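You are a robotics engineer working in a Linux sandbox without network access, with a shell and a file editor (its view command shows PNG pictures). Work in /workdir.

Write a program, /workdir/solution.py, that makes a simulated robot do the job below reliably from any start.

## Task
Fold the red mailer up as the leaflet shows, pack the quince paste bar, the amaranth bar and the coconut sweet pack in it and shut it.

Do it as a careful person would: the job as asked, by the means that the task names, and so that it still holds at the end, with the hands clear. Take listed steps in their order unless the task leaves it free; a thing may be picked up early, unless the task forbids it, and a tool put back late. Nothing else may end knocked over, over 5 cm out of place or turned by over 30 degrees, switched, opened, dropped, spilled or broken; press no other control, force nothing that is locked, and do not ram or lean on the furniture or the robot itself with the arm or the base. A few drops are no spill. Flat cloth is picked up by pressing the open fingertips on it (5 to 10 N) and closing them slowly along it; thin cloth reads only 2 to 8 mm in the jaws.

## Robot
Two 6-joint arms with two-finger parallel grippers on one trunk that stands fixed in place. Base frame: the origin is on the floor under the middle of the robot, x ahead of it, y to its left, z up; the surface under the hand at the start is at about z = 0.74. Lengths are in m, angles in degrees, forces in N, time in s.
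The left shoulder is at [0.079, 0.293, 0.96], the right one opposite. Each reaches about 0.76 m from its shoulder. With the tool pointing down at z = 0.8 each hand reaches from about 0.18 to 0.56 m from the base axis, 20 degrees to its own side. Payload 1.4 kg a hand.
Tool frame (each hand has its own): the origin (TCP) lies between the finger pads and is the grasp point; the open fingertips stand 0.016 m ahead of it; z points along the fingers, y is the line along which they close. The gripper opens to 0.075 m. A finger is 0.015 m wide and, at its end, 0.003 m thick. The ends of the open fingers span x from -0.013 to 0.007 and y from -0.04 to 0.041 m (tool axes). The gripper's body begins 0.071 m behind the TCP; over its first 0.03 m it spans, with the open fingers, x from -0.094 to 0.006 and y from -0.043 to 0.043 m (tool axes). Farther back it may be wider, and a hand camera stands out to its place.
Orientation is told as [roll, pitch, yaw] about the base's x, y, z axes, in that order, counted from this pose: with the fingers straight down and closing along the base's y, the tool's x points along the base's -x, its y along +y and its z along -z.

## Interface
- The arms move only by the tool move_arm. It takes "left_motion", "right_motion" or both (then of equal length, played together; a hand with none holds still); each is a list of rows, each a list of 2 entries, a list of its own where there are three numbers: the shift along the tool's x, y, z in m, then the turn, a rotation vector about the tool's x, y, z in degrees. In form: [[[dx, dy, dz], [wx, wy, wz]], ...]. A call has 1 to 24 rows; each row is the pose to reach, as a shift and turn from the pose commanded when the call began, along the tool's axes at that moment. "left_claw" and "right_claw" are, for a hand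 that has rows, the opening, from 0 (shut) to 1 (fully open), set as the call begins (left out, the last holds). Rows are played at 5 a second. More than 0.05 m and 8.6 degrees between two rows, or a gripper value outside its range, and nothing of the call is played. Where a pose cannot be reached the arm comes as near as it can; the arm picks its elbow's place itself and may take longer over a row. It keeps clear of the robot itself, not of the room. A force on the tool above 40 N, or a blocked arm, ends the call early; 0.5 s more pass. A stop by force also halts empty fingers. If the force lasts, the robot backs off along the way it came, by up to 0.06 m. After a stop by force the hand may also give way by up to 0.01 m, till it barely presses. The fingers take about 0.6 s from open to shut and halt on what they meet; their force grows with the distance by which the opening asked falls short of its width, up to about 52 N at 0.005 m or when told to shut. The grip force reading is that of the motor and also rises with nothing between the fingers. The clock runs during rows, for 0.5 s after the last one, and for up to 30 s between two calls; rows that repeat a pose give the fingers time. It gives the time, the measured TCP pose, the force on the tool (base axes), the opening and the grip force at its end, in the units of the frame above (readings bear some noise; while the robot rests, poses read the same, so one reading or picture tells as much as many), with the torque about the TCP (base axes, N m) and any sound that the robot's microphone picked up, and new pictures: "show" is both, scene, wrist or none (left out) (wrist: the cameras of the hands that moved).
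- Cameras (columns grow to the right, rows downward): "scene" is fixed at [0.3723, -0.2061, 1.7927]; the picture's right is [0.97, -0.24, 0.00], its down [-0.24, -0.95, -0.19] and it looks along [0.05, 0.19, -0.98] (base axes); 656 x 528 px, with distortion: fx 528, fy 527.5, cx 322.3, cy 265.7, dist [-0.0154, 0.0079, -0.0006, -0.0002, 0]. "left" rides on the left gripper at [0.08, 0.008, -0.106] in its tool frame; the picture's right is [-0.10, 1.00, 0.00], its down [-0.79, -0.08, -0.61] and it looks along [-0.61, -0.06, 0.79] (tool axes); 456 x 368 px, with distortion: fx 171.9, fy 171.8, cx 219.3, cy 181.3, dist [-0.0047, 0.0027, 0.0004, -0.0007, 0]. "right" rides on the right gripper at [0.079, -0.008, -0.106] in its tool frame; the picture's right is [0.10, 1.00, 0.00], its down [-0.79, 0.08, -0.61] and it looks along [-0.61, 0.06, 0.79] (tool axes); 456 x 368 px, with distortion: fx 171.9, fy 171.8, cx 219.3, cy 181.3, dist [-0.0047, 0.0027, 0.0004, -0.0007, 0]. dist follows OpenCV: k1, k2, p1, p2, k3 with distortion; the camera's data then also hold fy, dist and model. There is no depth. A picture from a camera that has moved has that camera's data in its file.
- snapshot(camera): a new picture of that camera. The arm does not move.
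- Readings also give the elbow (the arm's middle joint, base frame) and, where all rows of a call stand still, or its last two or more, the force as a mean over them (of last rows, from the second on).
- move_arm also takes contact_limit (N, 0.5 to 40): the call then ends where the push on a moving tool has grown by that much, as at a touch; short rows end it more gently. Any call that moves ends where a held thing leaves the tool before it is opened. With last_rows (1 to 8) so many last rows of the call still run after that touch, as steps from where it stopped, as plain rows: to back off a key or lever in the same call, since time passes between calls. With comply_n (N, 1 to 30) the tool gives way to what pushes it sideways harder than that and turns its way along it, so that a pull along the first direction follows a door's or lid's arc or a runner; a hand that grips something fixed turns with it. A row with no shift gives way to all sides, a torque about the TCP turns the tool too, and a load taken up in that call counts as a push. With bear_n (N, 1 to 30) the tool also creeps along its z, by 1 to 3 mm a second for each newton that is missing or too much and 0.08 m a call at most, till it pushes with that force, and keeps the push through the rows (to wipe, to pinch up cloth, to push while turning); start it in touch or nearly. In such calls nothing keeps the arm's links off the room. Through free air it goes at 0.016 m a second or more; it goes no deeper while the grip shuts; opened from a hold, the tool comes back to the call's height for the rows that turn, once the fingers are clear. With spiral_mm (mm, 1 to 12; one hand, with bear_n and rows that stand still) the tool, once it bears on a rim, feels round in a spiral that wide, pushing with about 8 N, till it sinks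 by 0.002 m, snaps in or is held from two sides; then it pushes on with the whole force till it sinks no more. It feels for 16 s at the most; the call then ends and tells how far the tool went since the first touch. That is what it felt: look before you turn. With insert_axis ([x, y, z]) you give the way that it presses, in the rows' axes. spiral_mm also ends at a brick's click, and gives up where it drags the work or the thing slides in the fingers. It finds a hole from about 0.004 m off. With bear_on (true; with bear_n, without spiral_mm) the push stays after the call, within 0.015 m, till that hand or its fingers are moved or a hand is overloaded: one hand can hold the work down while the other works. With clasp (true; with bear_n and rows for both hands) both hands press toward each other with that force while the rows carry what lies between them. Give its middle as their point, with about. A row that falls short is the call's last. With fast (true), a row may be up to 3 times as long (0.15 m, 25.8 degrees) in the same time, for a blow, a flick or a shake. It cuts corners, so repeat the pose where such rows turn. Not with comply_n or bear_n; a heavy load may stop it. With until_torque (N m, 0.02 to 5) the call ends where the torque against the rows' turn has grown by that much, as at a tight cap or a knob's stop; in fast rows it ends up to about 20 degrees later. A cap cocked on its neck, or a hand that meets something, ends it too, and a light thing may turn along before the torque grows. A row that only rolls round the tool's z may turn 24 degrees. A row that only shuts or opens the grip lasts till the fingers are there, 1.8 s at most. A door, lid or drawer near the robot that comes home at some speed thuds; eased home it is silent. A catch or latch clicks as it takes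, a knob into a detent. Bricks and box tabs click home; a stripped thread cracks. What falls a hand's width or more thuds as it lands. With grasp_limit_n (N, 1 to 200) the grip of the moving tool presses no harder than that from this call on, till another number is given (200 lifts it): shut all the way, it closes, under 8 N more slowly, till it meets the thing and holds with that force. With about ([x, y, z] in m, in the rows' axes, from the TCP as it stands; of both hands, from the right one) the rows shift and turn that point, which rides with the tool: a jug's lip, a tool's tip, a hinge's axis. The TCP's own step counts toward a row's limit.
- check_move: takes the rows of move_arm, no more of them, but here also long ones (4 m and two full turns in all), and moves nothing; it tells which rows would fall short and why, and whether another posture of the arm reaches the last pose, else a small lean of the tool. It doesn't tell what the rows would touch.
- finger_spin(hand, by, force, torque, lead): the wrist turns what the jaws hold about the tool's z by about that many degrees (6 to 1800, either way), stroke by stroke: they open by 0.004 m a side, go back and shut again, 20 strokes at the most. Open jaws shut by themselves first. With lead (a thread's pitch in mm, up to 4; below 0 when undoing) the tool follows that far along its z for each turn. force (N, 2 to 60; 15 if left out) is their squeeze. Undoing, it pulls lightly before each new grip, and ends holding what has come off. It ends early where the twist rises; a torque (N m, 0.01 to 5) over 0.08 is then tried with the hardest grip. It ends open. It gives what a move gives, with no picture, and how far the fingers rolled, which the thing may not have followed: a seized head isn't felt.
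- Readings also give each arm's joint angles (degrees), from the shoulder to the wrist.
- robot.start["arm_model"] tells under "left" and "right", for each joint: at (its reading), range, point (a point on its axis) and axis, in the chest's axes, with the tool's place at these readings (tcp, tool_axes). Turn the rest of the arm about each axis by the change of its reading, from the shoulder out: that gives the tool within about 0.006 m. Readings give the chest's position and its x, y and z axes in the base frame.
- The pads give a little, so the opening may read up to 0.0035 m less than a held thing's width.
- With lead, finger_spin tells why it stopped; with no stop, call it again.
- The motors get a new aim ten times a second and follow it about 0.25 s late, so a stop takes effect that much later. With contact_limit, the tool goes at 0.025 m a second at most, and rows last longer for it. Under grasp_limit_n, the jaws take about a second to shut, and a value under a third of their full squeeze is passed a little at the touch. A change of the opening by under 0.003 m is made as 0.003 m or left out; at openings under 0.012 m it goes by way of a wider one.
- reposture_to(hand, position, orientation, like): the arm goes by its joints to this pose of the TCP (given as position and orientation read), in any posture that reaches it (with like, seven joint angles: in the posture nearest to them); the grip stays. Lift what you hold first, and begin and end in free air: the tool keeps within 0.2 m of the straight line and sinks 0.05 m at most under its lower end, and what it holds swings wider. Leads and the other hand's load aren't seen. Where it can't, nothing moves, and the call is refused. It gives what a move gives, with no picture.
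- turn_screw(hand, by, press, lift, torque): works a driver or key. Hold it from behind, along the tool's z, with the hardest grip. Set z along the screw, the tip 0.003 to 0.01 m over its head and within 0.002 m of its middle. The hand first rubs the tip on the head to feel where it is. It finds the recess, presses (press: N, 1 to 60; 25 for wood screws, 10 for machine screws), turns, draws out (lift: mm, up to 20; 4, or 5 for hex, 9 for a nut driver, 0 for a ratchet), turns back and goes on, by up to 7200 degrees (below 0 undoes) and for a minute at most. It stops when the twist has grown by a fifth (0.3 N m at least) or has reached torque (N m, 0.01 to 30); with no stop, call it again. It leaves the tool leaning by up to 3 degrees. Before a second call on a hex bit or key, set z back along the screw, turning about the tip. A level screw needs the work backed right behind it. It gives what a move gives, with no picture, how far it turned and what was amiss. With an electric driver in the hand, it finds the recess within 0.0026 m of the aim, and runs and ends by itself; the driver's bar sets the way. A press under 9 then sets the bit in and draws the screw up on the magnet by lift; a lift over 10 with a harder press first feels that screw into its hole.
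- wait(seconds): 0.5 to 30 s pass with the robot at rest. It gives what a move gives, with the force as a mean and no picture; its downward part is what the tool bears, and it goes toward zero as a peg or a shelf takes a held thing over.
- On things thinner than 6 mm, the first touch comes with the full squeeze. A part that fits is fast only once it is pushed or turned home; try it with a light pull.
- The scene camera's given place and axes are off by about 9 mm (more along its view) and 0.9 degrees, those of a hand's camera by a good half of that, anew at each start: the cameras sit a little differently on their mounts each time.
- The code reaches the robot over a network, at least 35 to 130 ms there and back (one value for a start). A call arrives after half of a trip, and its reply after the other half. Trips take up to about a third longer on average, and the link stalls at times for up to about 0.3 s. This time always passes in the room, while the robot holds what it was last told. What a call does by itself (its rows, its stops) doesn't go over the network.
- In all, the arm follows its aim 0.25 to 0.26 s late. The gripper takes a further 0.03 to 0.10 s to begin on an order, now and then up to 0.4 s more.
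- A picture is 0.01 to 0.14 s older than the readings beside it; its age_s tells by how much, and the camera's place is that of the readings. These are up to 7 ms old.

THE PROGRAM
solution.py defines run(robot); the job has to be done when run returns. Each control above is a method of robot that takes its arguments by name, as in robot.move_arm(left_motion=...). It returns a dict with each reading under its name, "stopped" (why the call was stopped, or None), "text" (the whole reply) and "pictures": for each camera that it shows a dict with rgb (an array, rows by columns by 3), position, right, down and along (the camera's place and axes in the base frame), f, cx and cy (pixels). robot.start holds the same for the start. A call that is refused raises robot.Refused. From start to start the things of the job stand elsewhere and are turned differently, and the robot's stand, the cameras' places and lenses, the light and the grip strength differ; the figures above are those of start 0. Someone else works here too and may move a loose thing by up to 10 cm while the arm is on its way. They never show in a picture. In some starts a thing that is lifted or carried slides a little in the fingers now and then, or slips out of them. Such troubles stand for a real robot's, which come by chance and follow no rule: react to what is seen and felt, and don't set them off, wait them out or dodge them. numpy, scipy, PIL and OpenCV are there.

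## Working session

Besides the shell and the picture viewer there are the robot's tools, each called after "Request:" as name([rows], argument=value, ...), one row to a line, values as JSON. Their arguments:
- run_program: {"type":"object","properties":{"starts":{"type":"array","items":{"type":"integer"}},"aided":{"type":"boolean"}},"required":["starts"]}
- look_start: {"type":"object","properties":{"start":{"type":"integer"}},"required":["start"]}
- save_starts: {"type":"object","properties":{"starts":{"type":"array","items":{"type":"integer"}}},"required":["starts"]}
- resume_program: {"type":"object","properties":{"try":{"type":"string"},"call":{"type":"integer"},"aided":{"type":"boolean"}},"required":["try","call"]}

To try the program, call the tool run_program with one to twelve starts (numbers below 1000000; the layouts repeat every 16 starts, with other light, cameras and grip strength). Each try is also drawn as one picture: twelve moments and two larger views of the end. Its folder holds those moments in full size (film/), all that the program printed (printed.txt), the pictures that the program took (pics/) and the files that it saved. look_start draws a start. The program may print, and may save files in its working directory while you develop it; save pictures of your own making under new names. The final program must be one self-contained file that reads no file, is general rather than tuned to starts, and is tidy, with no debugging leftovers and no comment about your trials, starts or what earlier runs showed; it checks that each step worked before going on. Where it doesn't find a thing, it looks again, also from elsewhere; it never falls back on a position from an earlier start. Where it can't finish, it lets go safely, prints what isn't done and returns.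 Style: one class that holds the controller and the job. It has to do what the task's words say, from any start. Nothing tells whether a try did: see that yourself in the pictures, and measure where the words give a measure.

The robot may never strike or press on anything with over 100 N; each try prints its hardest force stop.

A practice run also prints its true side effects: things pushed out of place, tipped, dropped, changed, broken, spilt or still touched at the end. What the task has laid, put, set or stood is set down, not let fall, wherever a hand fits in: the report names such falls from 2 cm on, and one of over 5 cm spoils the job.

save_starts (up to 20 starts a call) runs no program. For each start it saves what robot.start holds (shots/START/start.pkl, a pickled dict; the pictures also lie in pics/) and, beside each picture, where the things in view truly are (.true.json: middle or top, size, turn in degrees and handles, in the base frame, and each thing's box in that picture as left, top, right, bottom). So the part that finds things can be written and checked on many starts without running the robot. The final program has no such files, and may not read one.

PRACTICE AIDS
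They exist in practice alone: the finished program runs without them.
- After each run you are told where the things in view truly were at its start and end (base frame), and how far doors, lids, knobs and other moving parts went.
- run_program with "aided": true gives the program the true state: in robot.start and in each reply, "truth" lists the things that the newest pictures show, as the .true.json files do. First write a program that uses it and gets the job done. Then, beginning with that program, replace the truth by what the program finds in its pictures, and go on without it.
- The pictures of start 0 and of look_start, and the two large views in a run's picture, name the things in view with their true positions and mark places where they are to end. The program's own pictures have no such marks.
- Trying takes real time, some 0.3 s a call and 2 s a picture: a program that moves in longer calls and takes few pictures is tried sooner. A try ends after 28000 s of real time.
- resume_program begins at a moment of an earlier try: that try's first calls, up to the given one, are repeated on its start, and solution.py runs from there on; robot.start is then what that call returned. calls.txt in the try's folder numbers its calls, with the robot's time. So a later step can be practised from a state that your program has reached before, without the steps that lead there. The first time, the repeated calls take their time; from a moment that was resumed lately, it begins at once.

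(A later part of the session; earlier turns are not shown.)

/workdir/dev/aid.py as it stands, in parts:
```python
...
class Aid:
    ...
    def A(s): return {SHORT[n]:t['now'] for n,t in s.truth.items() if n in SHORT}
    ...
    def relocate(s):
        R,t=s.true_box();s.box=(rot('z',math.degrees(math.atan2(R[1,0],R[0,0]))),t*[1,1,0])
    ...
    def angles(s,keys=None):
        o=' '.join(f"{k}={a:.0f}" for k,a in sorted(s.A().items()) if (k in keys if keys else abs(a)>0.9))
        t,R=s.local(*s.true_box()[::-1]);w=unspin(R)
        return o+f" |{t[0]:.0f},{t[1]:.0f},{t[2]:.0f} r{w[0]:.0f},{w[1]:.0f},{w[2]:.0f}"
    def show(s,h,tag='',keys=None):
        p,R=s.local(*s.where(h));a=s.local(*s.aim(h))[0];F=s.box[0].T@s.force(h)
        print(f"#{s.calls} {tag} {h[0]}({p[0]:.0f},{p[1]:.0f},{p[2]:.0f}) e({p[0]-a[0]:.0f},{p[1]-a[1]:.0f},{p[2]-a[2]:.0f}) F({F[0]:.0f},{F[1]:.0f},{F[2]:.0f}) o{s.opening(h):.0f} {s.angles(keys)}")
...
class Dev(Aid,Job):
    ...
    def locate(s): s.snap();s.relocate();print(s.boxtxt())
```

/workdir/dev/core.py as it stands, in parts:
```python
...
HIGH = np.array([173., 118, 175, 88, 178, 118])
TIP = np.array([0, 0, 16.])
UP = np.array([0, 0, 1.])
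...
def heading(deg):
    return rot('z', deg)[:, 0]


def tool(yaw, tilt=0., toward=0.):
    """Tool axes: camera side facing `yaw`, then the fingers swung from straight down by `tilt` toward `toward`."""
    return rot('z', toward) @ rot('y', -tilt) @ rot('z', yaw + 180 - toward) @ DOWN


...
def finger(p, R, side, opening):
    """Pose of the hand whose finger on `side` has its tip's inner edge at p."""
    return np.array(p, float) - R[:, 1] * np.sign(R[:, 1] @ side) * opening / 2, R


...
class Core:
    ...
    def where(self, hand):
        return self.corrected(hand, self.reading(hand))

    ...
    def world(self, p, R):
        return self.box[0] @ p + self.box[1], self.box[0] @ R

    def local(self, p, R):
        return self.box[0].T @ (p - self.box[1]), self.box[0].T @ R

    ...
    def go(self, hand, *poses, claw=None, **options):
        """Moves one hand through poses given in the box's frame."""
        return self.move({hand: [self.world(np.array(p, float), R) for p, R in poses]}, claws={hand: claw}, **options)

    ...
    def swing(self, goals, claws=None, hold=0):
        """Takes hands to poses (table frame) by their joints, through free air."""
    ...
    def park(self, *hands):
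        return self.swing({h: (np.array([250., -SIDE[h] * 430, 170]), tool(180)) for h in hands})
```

Request:
resume_program(try="019_start12", call=49, aided=true)

```text
start 12: the program ran to its end; ended at 103 s after 37 calls; force stops 3, the hardest at 57 N; side effects: none; picture: runs/027_start12/film.png
truly, at the start (base frame, m): red mailer middle [0.386, 0.015, 0.741], turned -84.0 degrees; quince paste bar middle [0.333, 0.281, 0.75], turned -149.0 degrees; red mailer inside top [0.39, 0.016, 0.743], turned -84.0 degrees; amaranth bar middle [0.581, 0.278, 0.749], turned 22.0 degrees; coconut sweet pack middle [0.531, -0.208, 0.749], turned -17.0 degrees; red mailer right front ear middle [0.314, -0.115, 0.741], turned to -0.0 degrees (shut 90.0, open 0.0); red mailer right outer wall middle [0.401, -0.112, 0.741], turned to -0.0 degrees (shut 90.0, open 0.0); red mailer right wall top middle [0.404, -0.144, 0.741], turned to 0.0 degrees (shut 90.0, open 0.0); red mailer right inner wall middle [0.408, -0.175, 0.741], turned to 0.0 degrees (shut 90.0, open 0.0); red mailer front wall middle [0.299, 0.005, 0.741], turned to 0.0 degrees (shut 90.0, open 0.0); red mailer right back ear middle [0.486, -0.096, 0.741], turned to 0.0 degrees (shut 90.0, open 0.0); red mailer left front ear middle [0.287, 0.126, 0.741], turned to -0.0 degrees (shut 90.0, open 0.0); red mailer left inner wall middle [0.365, 0.206, 0.741], turned to 0.0 degrees (shut 90.0, open 0.0); red mailer left wall top middle [0.369, 0.174, 0.741], turned to 0.0 degrees (shut 90.0, open 0.0); red mailer left outer wall middle [0.372, 0.142, 0.741], turned to -0.0 degrees (shut 90.0, open 0.0); red mailer back wall middle [0.474, 0.025, 0.741], turned to -0.0 degrees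 (shut 90.0, open 0.0)
truly, at the end (base frame, m): red mailer middle [0.392, -0.058, 0.742], turned -6.0 degrees; quince paste bar middle [0.333, 0.281, 0.75], turned -149.0 degrees; red mailer inside top [0.393, -0.054, 0.743], turned -6.0 degrees; amaranth bar middle [0.581, 0.278, 0.749], turned 22.0 degrees; coconut sweet pack middle [0.558, -0.218, 0.749], turned -44.0 degrees; red mailer left front ear middle [0.262, -0.131, 0.742], turned to 0.7 degrees (shut 90.0, open 0.0); red mailer tuck flap middle [0.421, 0.197, 0.742], turned to 0.3 degrees (shut 90.0, open 0.0); red mailer left lid wing middle [0.304, 0.128, 0.742], turned to 0.2 degrees (shut 90.0, open 0.0); red mailer front wall middle [0.383, -0.146, 0.742], turned to -0.0 degrees (shut 90.0, open 0.0); red mailer lid middle [0.412, 0.115, 0.742], turned to 0.0 degrees (shut 90.0, open 0.0); red mailer right front ear middle [0.503, -0.158, 0.742], turned to 0.7 degrees (shut 90.0, open 0.0); red mailer left outer wall middle [0.266, -0.044, 0.742], turned to 0.1 degrees (shut 90.0, open 0.0); red mailer left wall top middle [0.234, -0.041, 0.742], turned to -0.1 degrees (shut 90.0, open 0.0); red mailer left inner wall middle [0.202, -0.037, 0.742], turned to -0.1 degrees (shut 90.0, open 0.0); red mailer left back ear middle [0.282, 0.041, 0.742], turned to 0.4 degrees (shut 90.0, open 0.0)
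truly, parts that move: red mailer right front ear turns from 90 (shut) to 0 (open) degrees: -0 at the start, -0 to 0.7 on the way, 0.7 at the end; red mailer right outer wall turns from 90 (shut) to 0 (open) degrees: -0 at the start, -0 to 0.7 on the way, -0 at the end; red mailer right wall top turns from 90 (shut) to 0 (open) degrees: 0 at the start, 0 to 0.3 on the way, 0.2 at the end; red mailer right inner wall turns from 90 (shut) to 0 (open) degrees: 0 at the start, 0 to 0.2 on the way, 0.2 at the end; red mailer front wall turns from 90 (shut) to 0 (open) degrees: 0 at the start, 0 to 0.9 on the way, -0 at the end; red mailer right back ear turns from 90 (shut) to 0 (open) degrees: 0 at the start, 0 to 0.6 on the way, 0.6 at the end; red mailer left front ear turns from 90 (shut) to 0 (open) degrees: -0 at the start, -0 to 0.7 on the way, 0.7 at the end; red mailer left inner wall turns from 90 (shut) to 0 (open) degrees: 0 at the start, -0.1 to 0 on the way, -0.1 at the end
0 tilt -1.7 in(-51.8,-5.9) out(-126.3,-8.1) o74.5 g0 F[ 1.4 -0.4 30.7] T-0.8 flap F=0 |0,0,0 r0,0,-0
    > stopped in row 3 (right hand): the force on the tool passed its limit at 40 N (the readings are from after the stop); the commanded pose is now the measured one
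0 tilt -0.7 in(-47.7,-1.0) out(-114.1,-1.7) o66.4 g3 F[  4.2 -12.2  32.4] T0.28 flap F=0 |-0,1,0 r-0,-0,0
12 tilt 19.2 in(-48.4,-8.0) out(-109.0,13.1) o64.3 g0 F[ 5.1 -7.2 32.1] T0.64 flap F=0 |-0,1,0 r0,-0,0
22 tilt 30.1 in(-47.6,-3.9) out(-103.0,28.3) o64.3 g0 F[ 5.3 -3.7 29.9] T0.58 flap F=0 |-0,1,0 r0,0,0
    > stopped in row 2 (right hand): the force on the tool passed its limit at 57 N (the readings are from after the stop); the commanded pose is now the measured one
34 tilt 37.3 in(-32.6,1.3) out(-82.9,41.6) o65.3 g0 F[ 5.5  7.3 11.3] T0.56 flap F=1 |15,13,1 r-0,0,2
 |7,7,1 r-0,-0,1
0 tilt -1.4 in(-56.5,-8.2) out(-130.8,-9.8) o74.5 g0 F[ 1.8 -0.2 32.9] T-0.79 flap F=1 |0,0,0 r0,-0,0
0 tilt 0.9 in(-54.6,-8.6) out(-115.7,-7.4) o61.3 g12 F[  4.2 -12.2  36.4] T0.76 flap F=1 |-0,-1,0 r0,-0,0
12 tilt 16.6 in(-55.3,-4.5) out(-88.2,5.4) o34.3 g0 F[ 3.8 -2.1 29.7] T0.21 flap F=0 |-0,-1,0 r0,0,0
 |0,2,1 r-0,0,0
box 395,-56 yaw -6.9
 |0,0,1 r-0,-0,-0
0 tilt -2.2 in(216.7,-4.7) out(291.4,-7.6) o74.8 g0 F[ 0.1 -1.4 27.8] T0.78 flap T=1 |-0,-0,1 r-0,0,-0
0 tilt 0.0 in(212.8,-4.9) out(279.2,-4.9) o66.4 g15 F[ 1.9 10.4 28.6] T-0.82 flap T=2 |-1,1,1 r-0,0,-0
12 tilt 16.9 in(213.8,-3.9) out(254.0,8.4) o42.1 g0 F[ 5.1  1.9 25.4] T-0.45 flap T=0 |-1,1,1 r-0,0,-0
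22 tilt 26.3 in(214.1,-1.8) out(234.8,8.5) o23.2 g0 F[ 4.5 -2.1 18.6] T-0.19 flap T=0 |-0,1,1 r-0,0,-0
 |-2,-4,1 r-0,-0,0
    > stopped in row 4 (left hand): the force on the tool passed its limit at 50 N (the readings are from after the stop); the commanded pose is now the measured one
0 tilt -4.6 in(207.1,3.9) out(281.6,-2.1) o74.8 g0 F[ 4.4 -1.3 12.7] T0.55 flap T=-1 |-1,0,1 r-0,0,0
0 tilt -0.1 in(209.5,-9.0) out(277.8,-9.0) o68.3 g13 F[ 1.4  8.3 33.2] T-0.36 flap T=0 |-1,0,1 r-0,0,0
12 tilt 16.0 in(210.7,-6.6) out(251.1,4.9) o42.1 g0 F[ 3.9  1.  30.4] T-0.54 flap T=0 |-1,-0,1 r-0,0,-0
22 tilt 24.0 in(214.6,-2.9) out(214.6,-2.9) o0.0 g0 F[-0.7 -4.6 21.6] T0.04 flap T=0 |-0,2,1 r-0,0,0
 |-1,1,1 r-0,0,0
box 392,-58 yaw -6.4
 |0,0,1 r-0,0,0
```

```bash
cd /workdir; sed -i 's/TIP = np.array(\[0, 0, 16.\])/TIP = np.array([0, 0, 13.])/; s/182\.3/179.3/g' dev/core.py
cat >> dev/job.py <<'E'

    def nip(self, hand, edge, out, camera):
        """Starts a flat flap: one finger hooks its edge, the other bears on the card inside the crease, and the hand rolls."""
        inward = -heading(out)

        def pose(tilt, reach, z):
            return finger(np.array([*edge, z]) + reach * inward, tool(camera, tilt, out), inward, 75)
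        self.go(hand, pose(-3.5, 69, 12), claw=75, grasp_limit_n=200)
        self.go(hand, pose(-3.5, 69, 1), pose(-3.5, 84, 1), pose(-3.5, 80, -10), step=10)
        self.show(hand,'press')
        self.go(hand, pose(-3.5, 82, -10), claw=0, hold=2, grasp_limit_n=12)
        self.show(hand,'shut')
        self.go(hand, *[pose(t, 86 + t * .2, -11 - t * .2) for t in (4, 11, 18, 25, 32)])
        self.show(hand,'rolled')
        p, R = self.local(*self.where(hand))
        self.go(hand, (p + 25 * UP, R), pose(-3.5, 69, 40), claw=75, grasp_limit_n=200)
E
cat > solution.py <<'E'
import sys,time
sys.path.insert(0,'/workdir/dev')
from aid import *
def run(robot):
    b=Dev(robot)
    for h,edge,out in (('right',(30,-117),-90),('left',(30,284),90)):
        b.swing({h:b.world(np.array([*edge,50])-32*heading(out),tool(180))},{h:75})
        for k in range(3):
            b.nip(h,edge,out,180);b.relocate();print(b.angles())
            if b.A()['F' if h=='right' else 'T']>8: break
        b.park(h);b.locate()
E
```

```text
(no output)
```

Request:
resume_program(try="019_start12", call=49, aided=true)

```text
start 12: the program ran to its end; ended at 90 s after 22 calls; force stops 0; side effects: none; picture: runs/028_start12/film.png
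truly, at the start (base frame, m): red mailer middle [0.386, 0.015, 0.741], turned -84.0 degrees; quince paste bar middle [0.333, 0.281, 0.75], turned -149.0 degrees; red mailer inside top [0.39, 0.016, 0.743], turned -84.0 degrees; amaranth bar middle [0.581, 0.278, 0.749], turned 22.0 degrees; coconut sweet pack middle [0.531, -0.208, 0.749], turned -17.0 degrees; red mailer right front ear middle [0.314, -0.115, 0.741], turned to -0.0 degrees (shut 90.0, open 0.0); red mailer right outer wall middle [0.401, -0.112, 0.741], turned to -0.0 degrees (shut 90.0, open 0.0); red mailer right wall top middle [0.404, -0.144, 0.741], turned to 0.0 degrees (shut 90.0, open 0.0); red mailer right inner wall middle [0.408, -0.175, 0.741], turned to 0.0 degrees (shut 90.0, open 0.0); red mailer front wall middle [0.299, 0.005, 0.741], turned to 0.0 degrees (shut 90.0, open 0.0); red mailer right back ear middle [0.486, -0.096, 0.741], turned to 0.0 degrees (shut 90.0, open 0.0); red mailer left front ear middle [0.287, 0.126, 0.741], turned to -0.0 degrees (shut 90.0, open 0.0); red mailer left inner wall middle [0.365, 0.206, 0.741], turned to 0.0 degrees (shut 90.0, open 0.0); red mailer left wall top middle [0.369, 0.174, 0.741], turned to 0.0 degrees (shut 90.0, open 0.0); red mailer left outer wall middle [0.372, 0.142, 0.741], turned to -0.0 degrees (shut 90.0, open 0.0); red mailer back wall middle [0.474, 0.025, 0.741], turned to -0.0 degrees (shut 90.0, open 0.0)
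truly, at the end (base frame, m): red mailer middle [0.384, -0.059, 0.742], turned -8.0 degrees; quince paste bar middle [0.333, 0.281, 0.75], turned -149.0 degrees; red mailer inside top [0.385, -0.055, 0.743], turned -8.0 degrees; amaranth bar middle [0.581, 0.278, 0.749], turned 22.0 degrees; coconut sweet pack middle [0.558, -0.218, 0.749], turned -44.0 degrees; red mailer tuck flap middle [0.421, 0.196, 0.746], turned to 9.1 degrees (shut 90.0, open 0.0); red mailer left front ear middle [0.252, -0.127, 0.746], turned to 0.3 degrees (shut 90.0, open 0.0); red mailer left lid wing middle [0.302, 0.131, 0.742], turned to 0.1 degrees (shut 90.0, open 0.0); red mailer front wall middle [0.372, -0.145, 0.746], turned to 9.9 degrees (shut 90.0, open 0.0); red mailer lid middle [0.409, 0.114, 0.741], turned to 0.0 degrees (shut 90.0, open 0.0); red mailer right front ear middle [0.492, -0.161, 0.746], turned to 0.2 degrees (shut 90.0, open 0.0); red mailer left back ear middle [0.277, 0.044, 0.742], turned to 0.2 degrees (shut 90.0, open 0.0); red mailer left outer wall middle [0.258, -0.041, 0.742], turned to -0.0 degrees (shut 90.0, open 0.0); red mailer left wall top middle [0.226, -0.036, 0.742], turned to -0.0 degrees (shut 90.0, open 0.0); red mailer left inner wall middle [0.195, -0.031, 0.742], turned to -0.0 degrees (shut 90.0, open 0.0)
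truly, parts that move: red mailer right front ear turns from 90 (shut) to 0 (open) degrees: -0 at the start, -0 to 0.2 on the way, 0.2 at the end; red mailer right outer wall turns from 90 (shut) to 0 (open) degrees: -0 at the start, -0 to 0.1 on the way, 0 at the end; red mailer right wall top turns from 90 (shut) to 0 (open) degrees: 0 at the start, 0 to 0.3 on the way, 0.3 at the end; red mailer right inner wall turns from 90 (shut) to 0 (open) degrees: 0 at the start, 0 to 0.2 on the way, 0.2 at the end; red mailer front wall turns from 90 (shut) to 0 (open) degrees: 0 at the start, 0 to 9.9 on the way, 9.9 at the end; red mailer right back ear turns from 90 (shut) to 0 (open) degrees: 0 at the start, 0 to 0.3 on the way, 0.3 at the end; red mailer left front ear turns from 90 (shut) to 0 (open) degrees: -0 at the start, -0 to 0.3 on the way, 0.3 at the end; red mailer left inner wall turns from 90 (shut) to 0 (open) degrees: 0 at the start, 0 to 0 on the way, -0 at the end
#4 press r(30,-79,-1) e(0,-5,12) F(3,-0,25) o74  |-1,4,0 r0,-0,0
#5 shut r(30,-78,-0) e(-0,-6,12) F(1,-4,23) o69  |-1,2,0 r-0,-0,0
#6 rolled r(31,-65,16) e(1,-9,14) F(-0,-1,9) o44 F=1 |-1,1,0 r0,0,-0
F=1 |0,0,0 r0,-0,0
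#9 press r(31,-79,-1) e(1,-5,12) F(2,-0,23) o74 F=1 |-1,5,0 r0,-0,0
#10 shut r(31,-79,-1) e(1,-7,12) F(2,-4,23) o67 F=1 |-1,2,0 r0,-0,0
#11 rolled r(31,-68,18) e(1,-12,15) F(-1,-3,11) o50 F=10 |-1,3,0 r-0,-0,0
F=10 |0,0,1 r-0,-0,-0
box 385,-58 yaw -8.2
#17 press l(28,245,-1) e(-2,4,11) F(1,1,19) o75 F=10 |-0,-2,1 r-0,0,0
#18 shut l(28,244,-1) e(-2,5,11) F(3,3,19) o71 F=10 |-0,-0,1 r-0,0,-0
#19 rolled l(29,230,15) e(-1,6,12) F(1,-0,10) o44 F=10 T=9 |-0,0,1 r-0,0,0
F=10 T=9 |0,0,1 r-0,0,0
box 384,-59 yaw -8.2
```

```bash
cd /workdir; ls; ls dev runs
```

```text
dev
pics
runs
shots
solution.py
start0
dev:
__pycache__
aid.py
bot.py
bot2.py
bot3.py
cal3.pkl
core.py
geo.py
geo0.py
he.py
he2.py
job.py
k2.py
kin.py
poses.pkl
rect.py
sight.py
templ.py
vis.py

runs:
002_start1
003_start12
004_start1
005_start12
006_start12
007_start12
008_start12
009_start12
010_start12
011_start12
012_start12
013_start12
014_start12
015_start12
016_start12
017_start12
018_start12
018_start19
018_start2
019_start12
020_start12
021_start12
022_start12
023_start12
024_start12
025_start12
026_start12
027_start12
028_start12
```

```bash
cd /workdir/dev; cat core.py
```

```text
import math
import numpy as np
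import cv2
from scipy.spatial.transform import Rotation

HANDS = ('left', 'right')
SIDE = {'left': -1, 'right': 1}
TABLE = 740.
DOWN = np.diag([-1., 1., -1.])
MIRROR = np.diag([1., -1., 1.])
LOW = np.array([-148., -88, 2, -88, 2, -118])
HIGH = np.array([173., 118, 175, 88, 178, 118])
TIP = np.array([0, 0, 13.])
UP = np.array([0, 0, 1.])


def rot(axis, deg):
    c, s = math.cos(math.radians(deg)), math.sin(math.radians(deg))
    return np.array({'x': [[1, 0, 0], [0, c, -s], [0, s, c]], 'y': [[c, 0, s], [0, 1, 0], [-s, 0, c]],
                     'z': [[c, -s, 0], [s, c, 0], [0, 0, 1]]}[axis])


def spin(vector):
    return cv2.Rodrigues(np.radians(np.array(vector, float)))[0]


def unspin(R):
    return np.degrees(Rotation.from_matrix(R).as_rotvec())


def wrap(deg):
    return (deg + 180) % 360 - 180


def heading(deg):
    return rot('z', deg)[:, 0]


def tool(yaw, tilt=0., toward=0.):
    """Tool axes: camera side facing `yaw`, then the fingers swung from straight down by `tilt` toward `toward`."""
    return rot('z', toward) @ rot('y', -tilt) @ rot('z', yaw + 180 - toward) @ DOWN


def forward(hand, q):
    """Place of the fingertips' middle (z from the table) and the tool's axes."""
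    turn = rot('z', q[0])
    pitch = turn @ rot('y', q[1] + q[2] + q[3] - 180)
    R = pitch @ rot('x', 90 - q[4]) @ rot('z', -q[5]) @ DOWN
    p = ([60, -300, 960 - TABLE] + turn @ ([20, 0, 0] + rot('y', q[1]) @ [0, 0, 264] + rot('y', q[1] + q[2] - 90) @ [245, 0, 60])
         + pitch @ [0, 0, -74] + R @ [44, 0, 179.3])
    return (MIRROR @ p, MIRROR @ R @ MIRROR) if hand == 'left' else (p, R)


def inverse(hand, p, R):
    """Joint angles for a pose, and the room left to the nearest limit (degrees; below 0: out of reach)."""
    if hand == 'left':
        p, R = MIRROR @ p, MIRROR @ R @ MIRROR
    w = p - R @ [44, 0, 179.3] - [60, -300, 960 - TABLE]
    q1 = math.degrees(math.atan2(w[1], w[0]))
    M = rot('z', -q1) @ R @ DOWN
    pitch = math.atan2(M[0, 2], M[2, 2])
    r, z = math.hypot(w[0], w[1]) - 20 + 74 * math.sin(pitch), w[2] + 74 * math.cos(pitch)
    upper, fore, span = 264, math.hypot(245, 60), math.hypot(r, z)
    bend = math.acos(min(1, max(-1, (span ** 2 - upper ** 2 - fore ** 2) / (2 * upper * fore))))
    q2 = math.degrees(math.atan2(r, z) - math.atan2(fore * math.sin(bend), upper + fore * math.cos(bend)))
    q3 = math.degrees(bend + math.atan2(60, 245))
    q = np.array([q1, q2, q3, math.degrees(pitch) + 180 - q2 - q3, 90 + math.degrees(math.asin(min(1, max(-1, M[1, 2])))),
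                  -math.degrees(math.atan2(M[1, 0], M[1, 1]))])
    return q, min((q - LOW).min(), (HIGH - q).min(), (upper + fore - 6 - span) / 2)


def finger(p, R, side, opening):
    """Pose of the hand whose finger on `side` has its tip's inner edge at p."""
    return np.array(p, float) - R[:, 1] * np.sign(R[:, 1] @ side) * opening / 2, R


class Trouble(Exception):
    pass


class Core:
    def __init__(self, robot):
        self.robot = robot
        self.offset = {h: np.zeros(6) for h in HANDS}
        self.stand = {h: np.zeros(3) for h in HANDS}
        self.box = (np.eye(3), np.zeros(3))
        self.note(robot.start)
        self.sent = {h: self.reading(h) for h in HANDS}

    def note(self, reply):
        if 'left_position' in reply:
            self.state = reply
        return reply

    def reading(self, hand):
        R = Rotation.from_euler('xyz', self.state[hand + '_orientation'], degrees=True).as_matrix() @ DOWN
        return np.array(self.state[hand + '_position']) * 1000 - TABLE * UP + R @ TIP, R

    def opening(self, hand):
        return self.state[hand + '_opening'] * 1000

    def force(self, hand):
        return np.array(self.state.get(hand + '_mean force', self.state[hand + '_ft_force']))

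    def corrected(self, hand, pose):
        p, R = forward(hand, inverse(hand, *pose)[0] + self.offset[hand])
        return p + self.stand[hand], R

    def where(self, hand):
        return self.corrected(hand, self.reading(hand))

    def aim(self, hand):
        return self.corrected(hand, self.sent[hand])

    def world(self, p, R):
        return self.box[0] @ p + self.box[1], self.box[0] @ R

    def local(self, p, R):
        return self.box[0].T @ (p - self.box[1]), self.box[0].T @ R

    def joints(self, hand, pose):
        """Joint readings that bring the hand to a true pose, and the room they leave."""
        q, room = inverse(hand, pose[0] - self.stand[hand], pose[1])
        q = q - self.offset[hand]
        stretch = min(room, 0) if (q + self.offset[hand] > LOW).all() and (q + self.offset[hand] < HIGH).all() else 0
        return q, min((q - LOW).min(), (HIGH - q).min(), q[2] - 26) + stretch

    def play(self, rows, claws=None, **options):
        """Plays rows of joint readings, a list for each moving hand. Tells whether all of them ran."""
        count = max(map(len, rows.values()))
        for first in range(0, count, 24):
            args, ends = dict(options), {}
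            for hand, qs in rows.items():
                p0, R0 = self.sent[hand]
                poses = [forward(hand, q) for q in (qs + qs[-1:] * count)[:count][first:first + 24]]
                args[hand + '_motion'] = [[(R0.T @ (p - R @ TIP - p0 + R0 @ TIP) / 1000).tolist(), unspin(R0.T @ R).tolist()]
                                          for p, R in poses]
                ends[hand] = poses[-1]
                if claws and claws.get(hand) is not None:
                    args[hand + '_claw'] = min(1., claws[hand] / 75)
            reply = self.note(self.robot.move_arm(**args))
            if reply['stopped'] or 'out of reach' in reply['text']:
                self.sent.update({hand: self.reading(hand) for hand in rows})
                return False
            self.sent.update(ends)
        return True

    def move(self, paths, step=30., turn=7.5, hold=0, claws=None, **options):
        """Takes each hand along straight lines through its poses (table frame), the hands keeping step."""
        legs = max(map(len, paths.values()))
        paths = {h: [self.aim(h)] + (list(P) + list(P[-1:]) * legs)[:legs] for h, P in paths.items()}
        rows = {h: [] for h in paths}
        for i in range(legs):
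            turns = {h: unspin(P[i + 1][1] @ P[i][1].T) for h, P in paths.items()}
            n = max(1, math.ceil(max(max(np.linalg.norm(P[i + 1][0] - P[i][0]) / step, np.linalg.norm(turns[h]) / turn)
                                     for h, P in paths.items()) - 1e-3))
            for h, P in paths.items():
                for k in np.arange(1, n + 1) / n:
                    q, room = self.joints(h, (P[i][0] + k * (P[i + 1][0] - P[i][0]), spin(k * turns[h]) @ P[i][1]))
                    if room < 0:
                        raise Trouble(f'the {h} hand cannot reach {P[i + 1][0].round()} {q.round()}')
                    rows[h].append(q)
        return self.play({h: qs + qs[-1:] * hold for h, qs in rows.items()}, claws, **options)

    def go(self, hand, *poses, claw=None, **options):
        """Moves one hand through poses given in the box's frame."""
        return self.move({hand: [self.world(np.array(p, float), R) for p, R in poses]}, claws={hand: claw}, **options)

    def grip(self, hand, width, limit=200, hold=2):
        return self.move({hand: [self.aim(hand)]}, hold=hold, claws={hand: width}, grasp_limit_n=limit)

    def shift(self, hand, by, **options):
        p, R = self.aim(hand)
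        return self.move({hand: [(p + by, R)]}, **options)

    def swing(self, goals, claws=None, hold=0):
        """Takes hands to poses (table frame) by their joints, through free air."""
        ends = {}
        for h, pose in goals.items():
            q, room = self.joints(h, pose)
            if room < 0:
                raise Trouble(f'the {h} hand cannot reach {pose[0].round()} {q.round()}')
            ends[h] = inverse(h, *self.sent[h])[0], q
        for n in range(1, 80):
            rows = {h: [a + (b - a) * k / n for k in range(n + 1)] for h, (a, b) in ends.items()}
            poses = [[forward(h, q) for q in qs] for h, qs in rows.items()]
            if all(np.linalg.norm(a[0] - b[0]) < 70 and np.linalg.norm(unspin(a[1].T @ b[1])) < 15
                   for P in poses for a, b in zip(P, P[1:])):
                break
        return self.play({h: qs[1:] + qs[-1:] * hold for h, qs in rows.items()}, claws, fast=True, grasp_limit_n=200)

    def park(self, *hands):
        return self.swing({h: (np.array([250., -SIDE[h] * 430, 170]), tool(180)) for h in hands})
```

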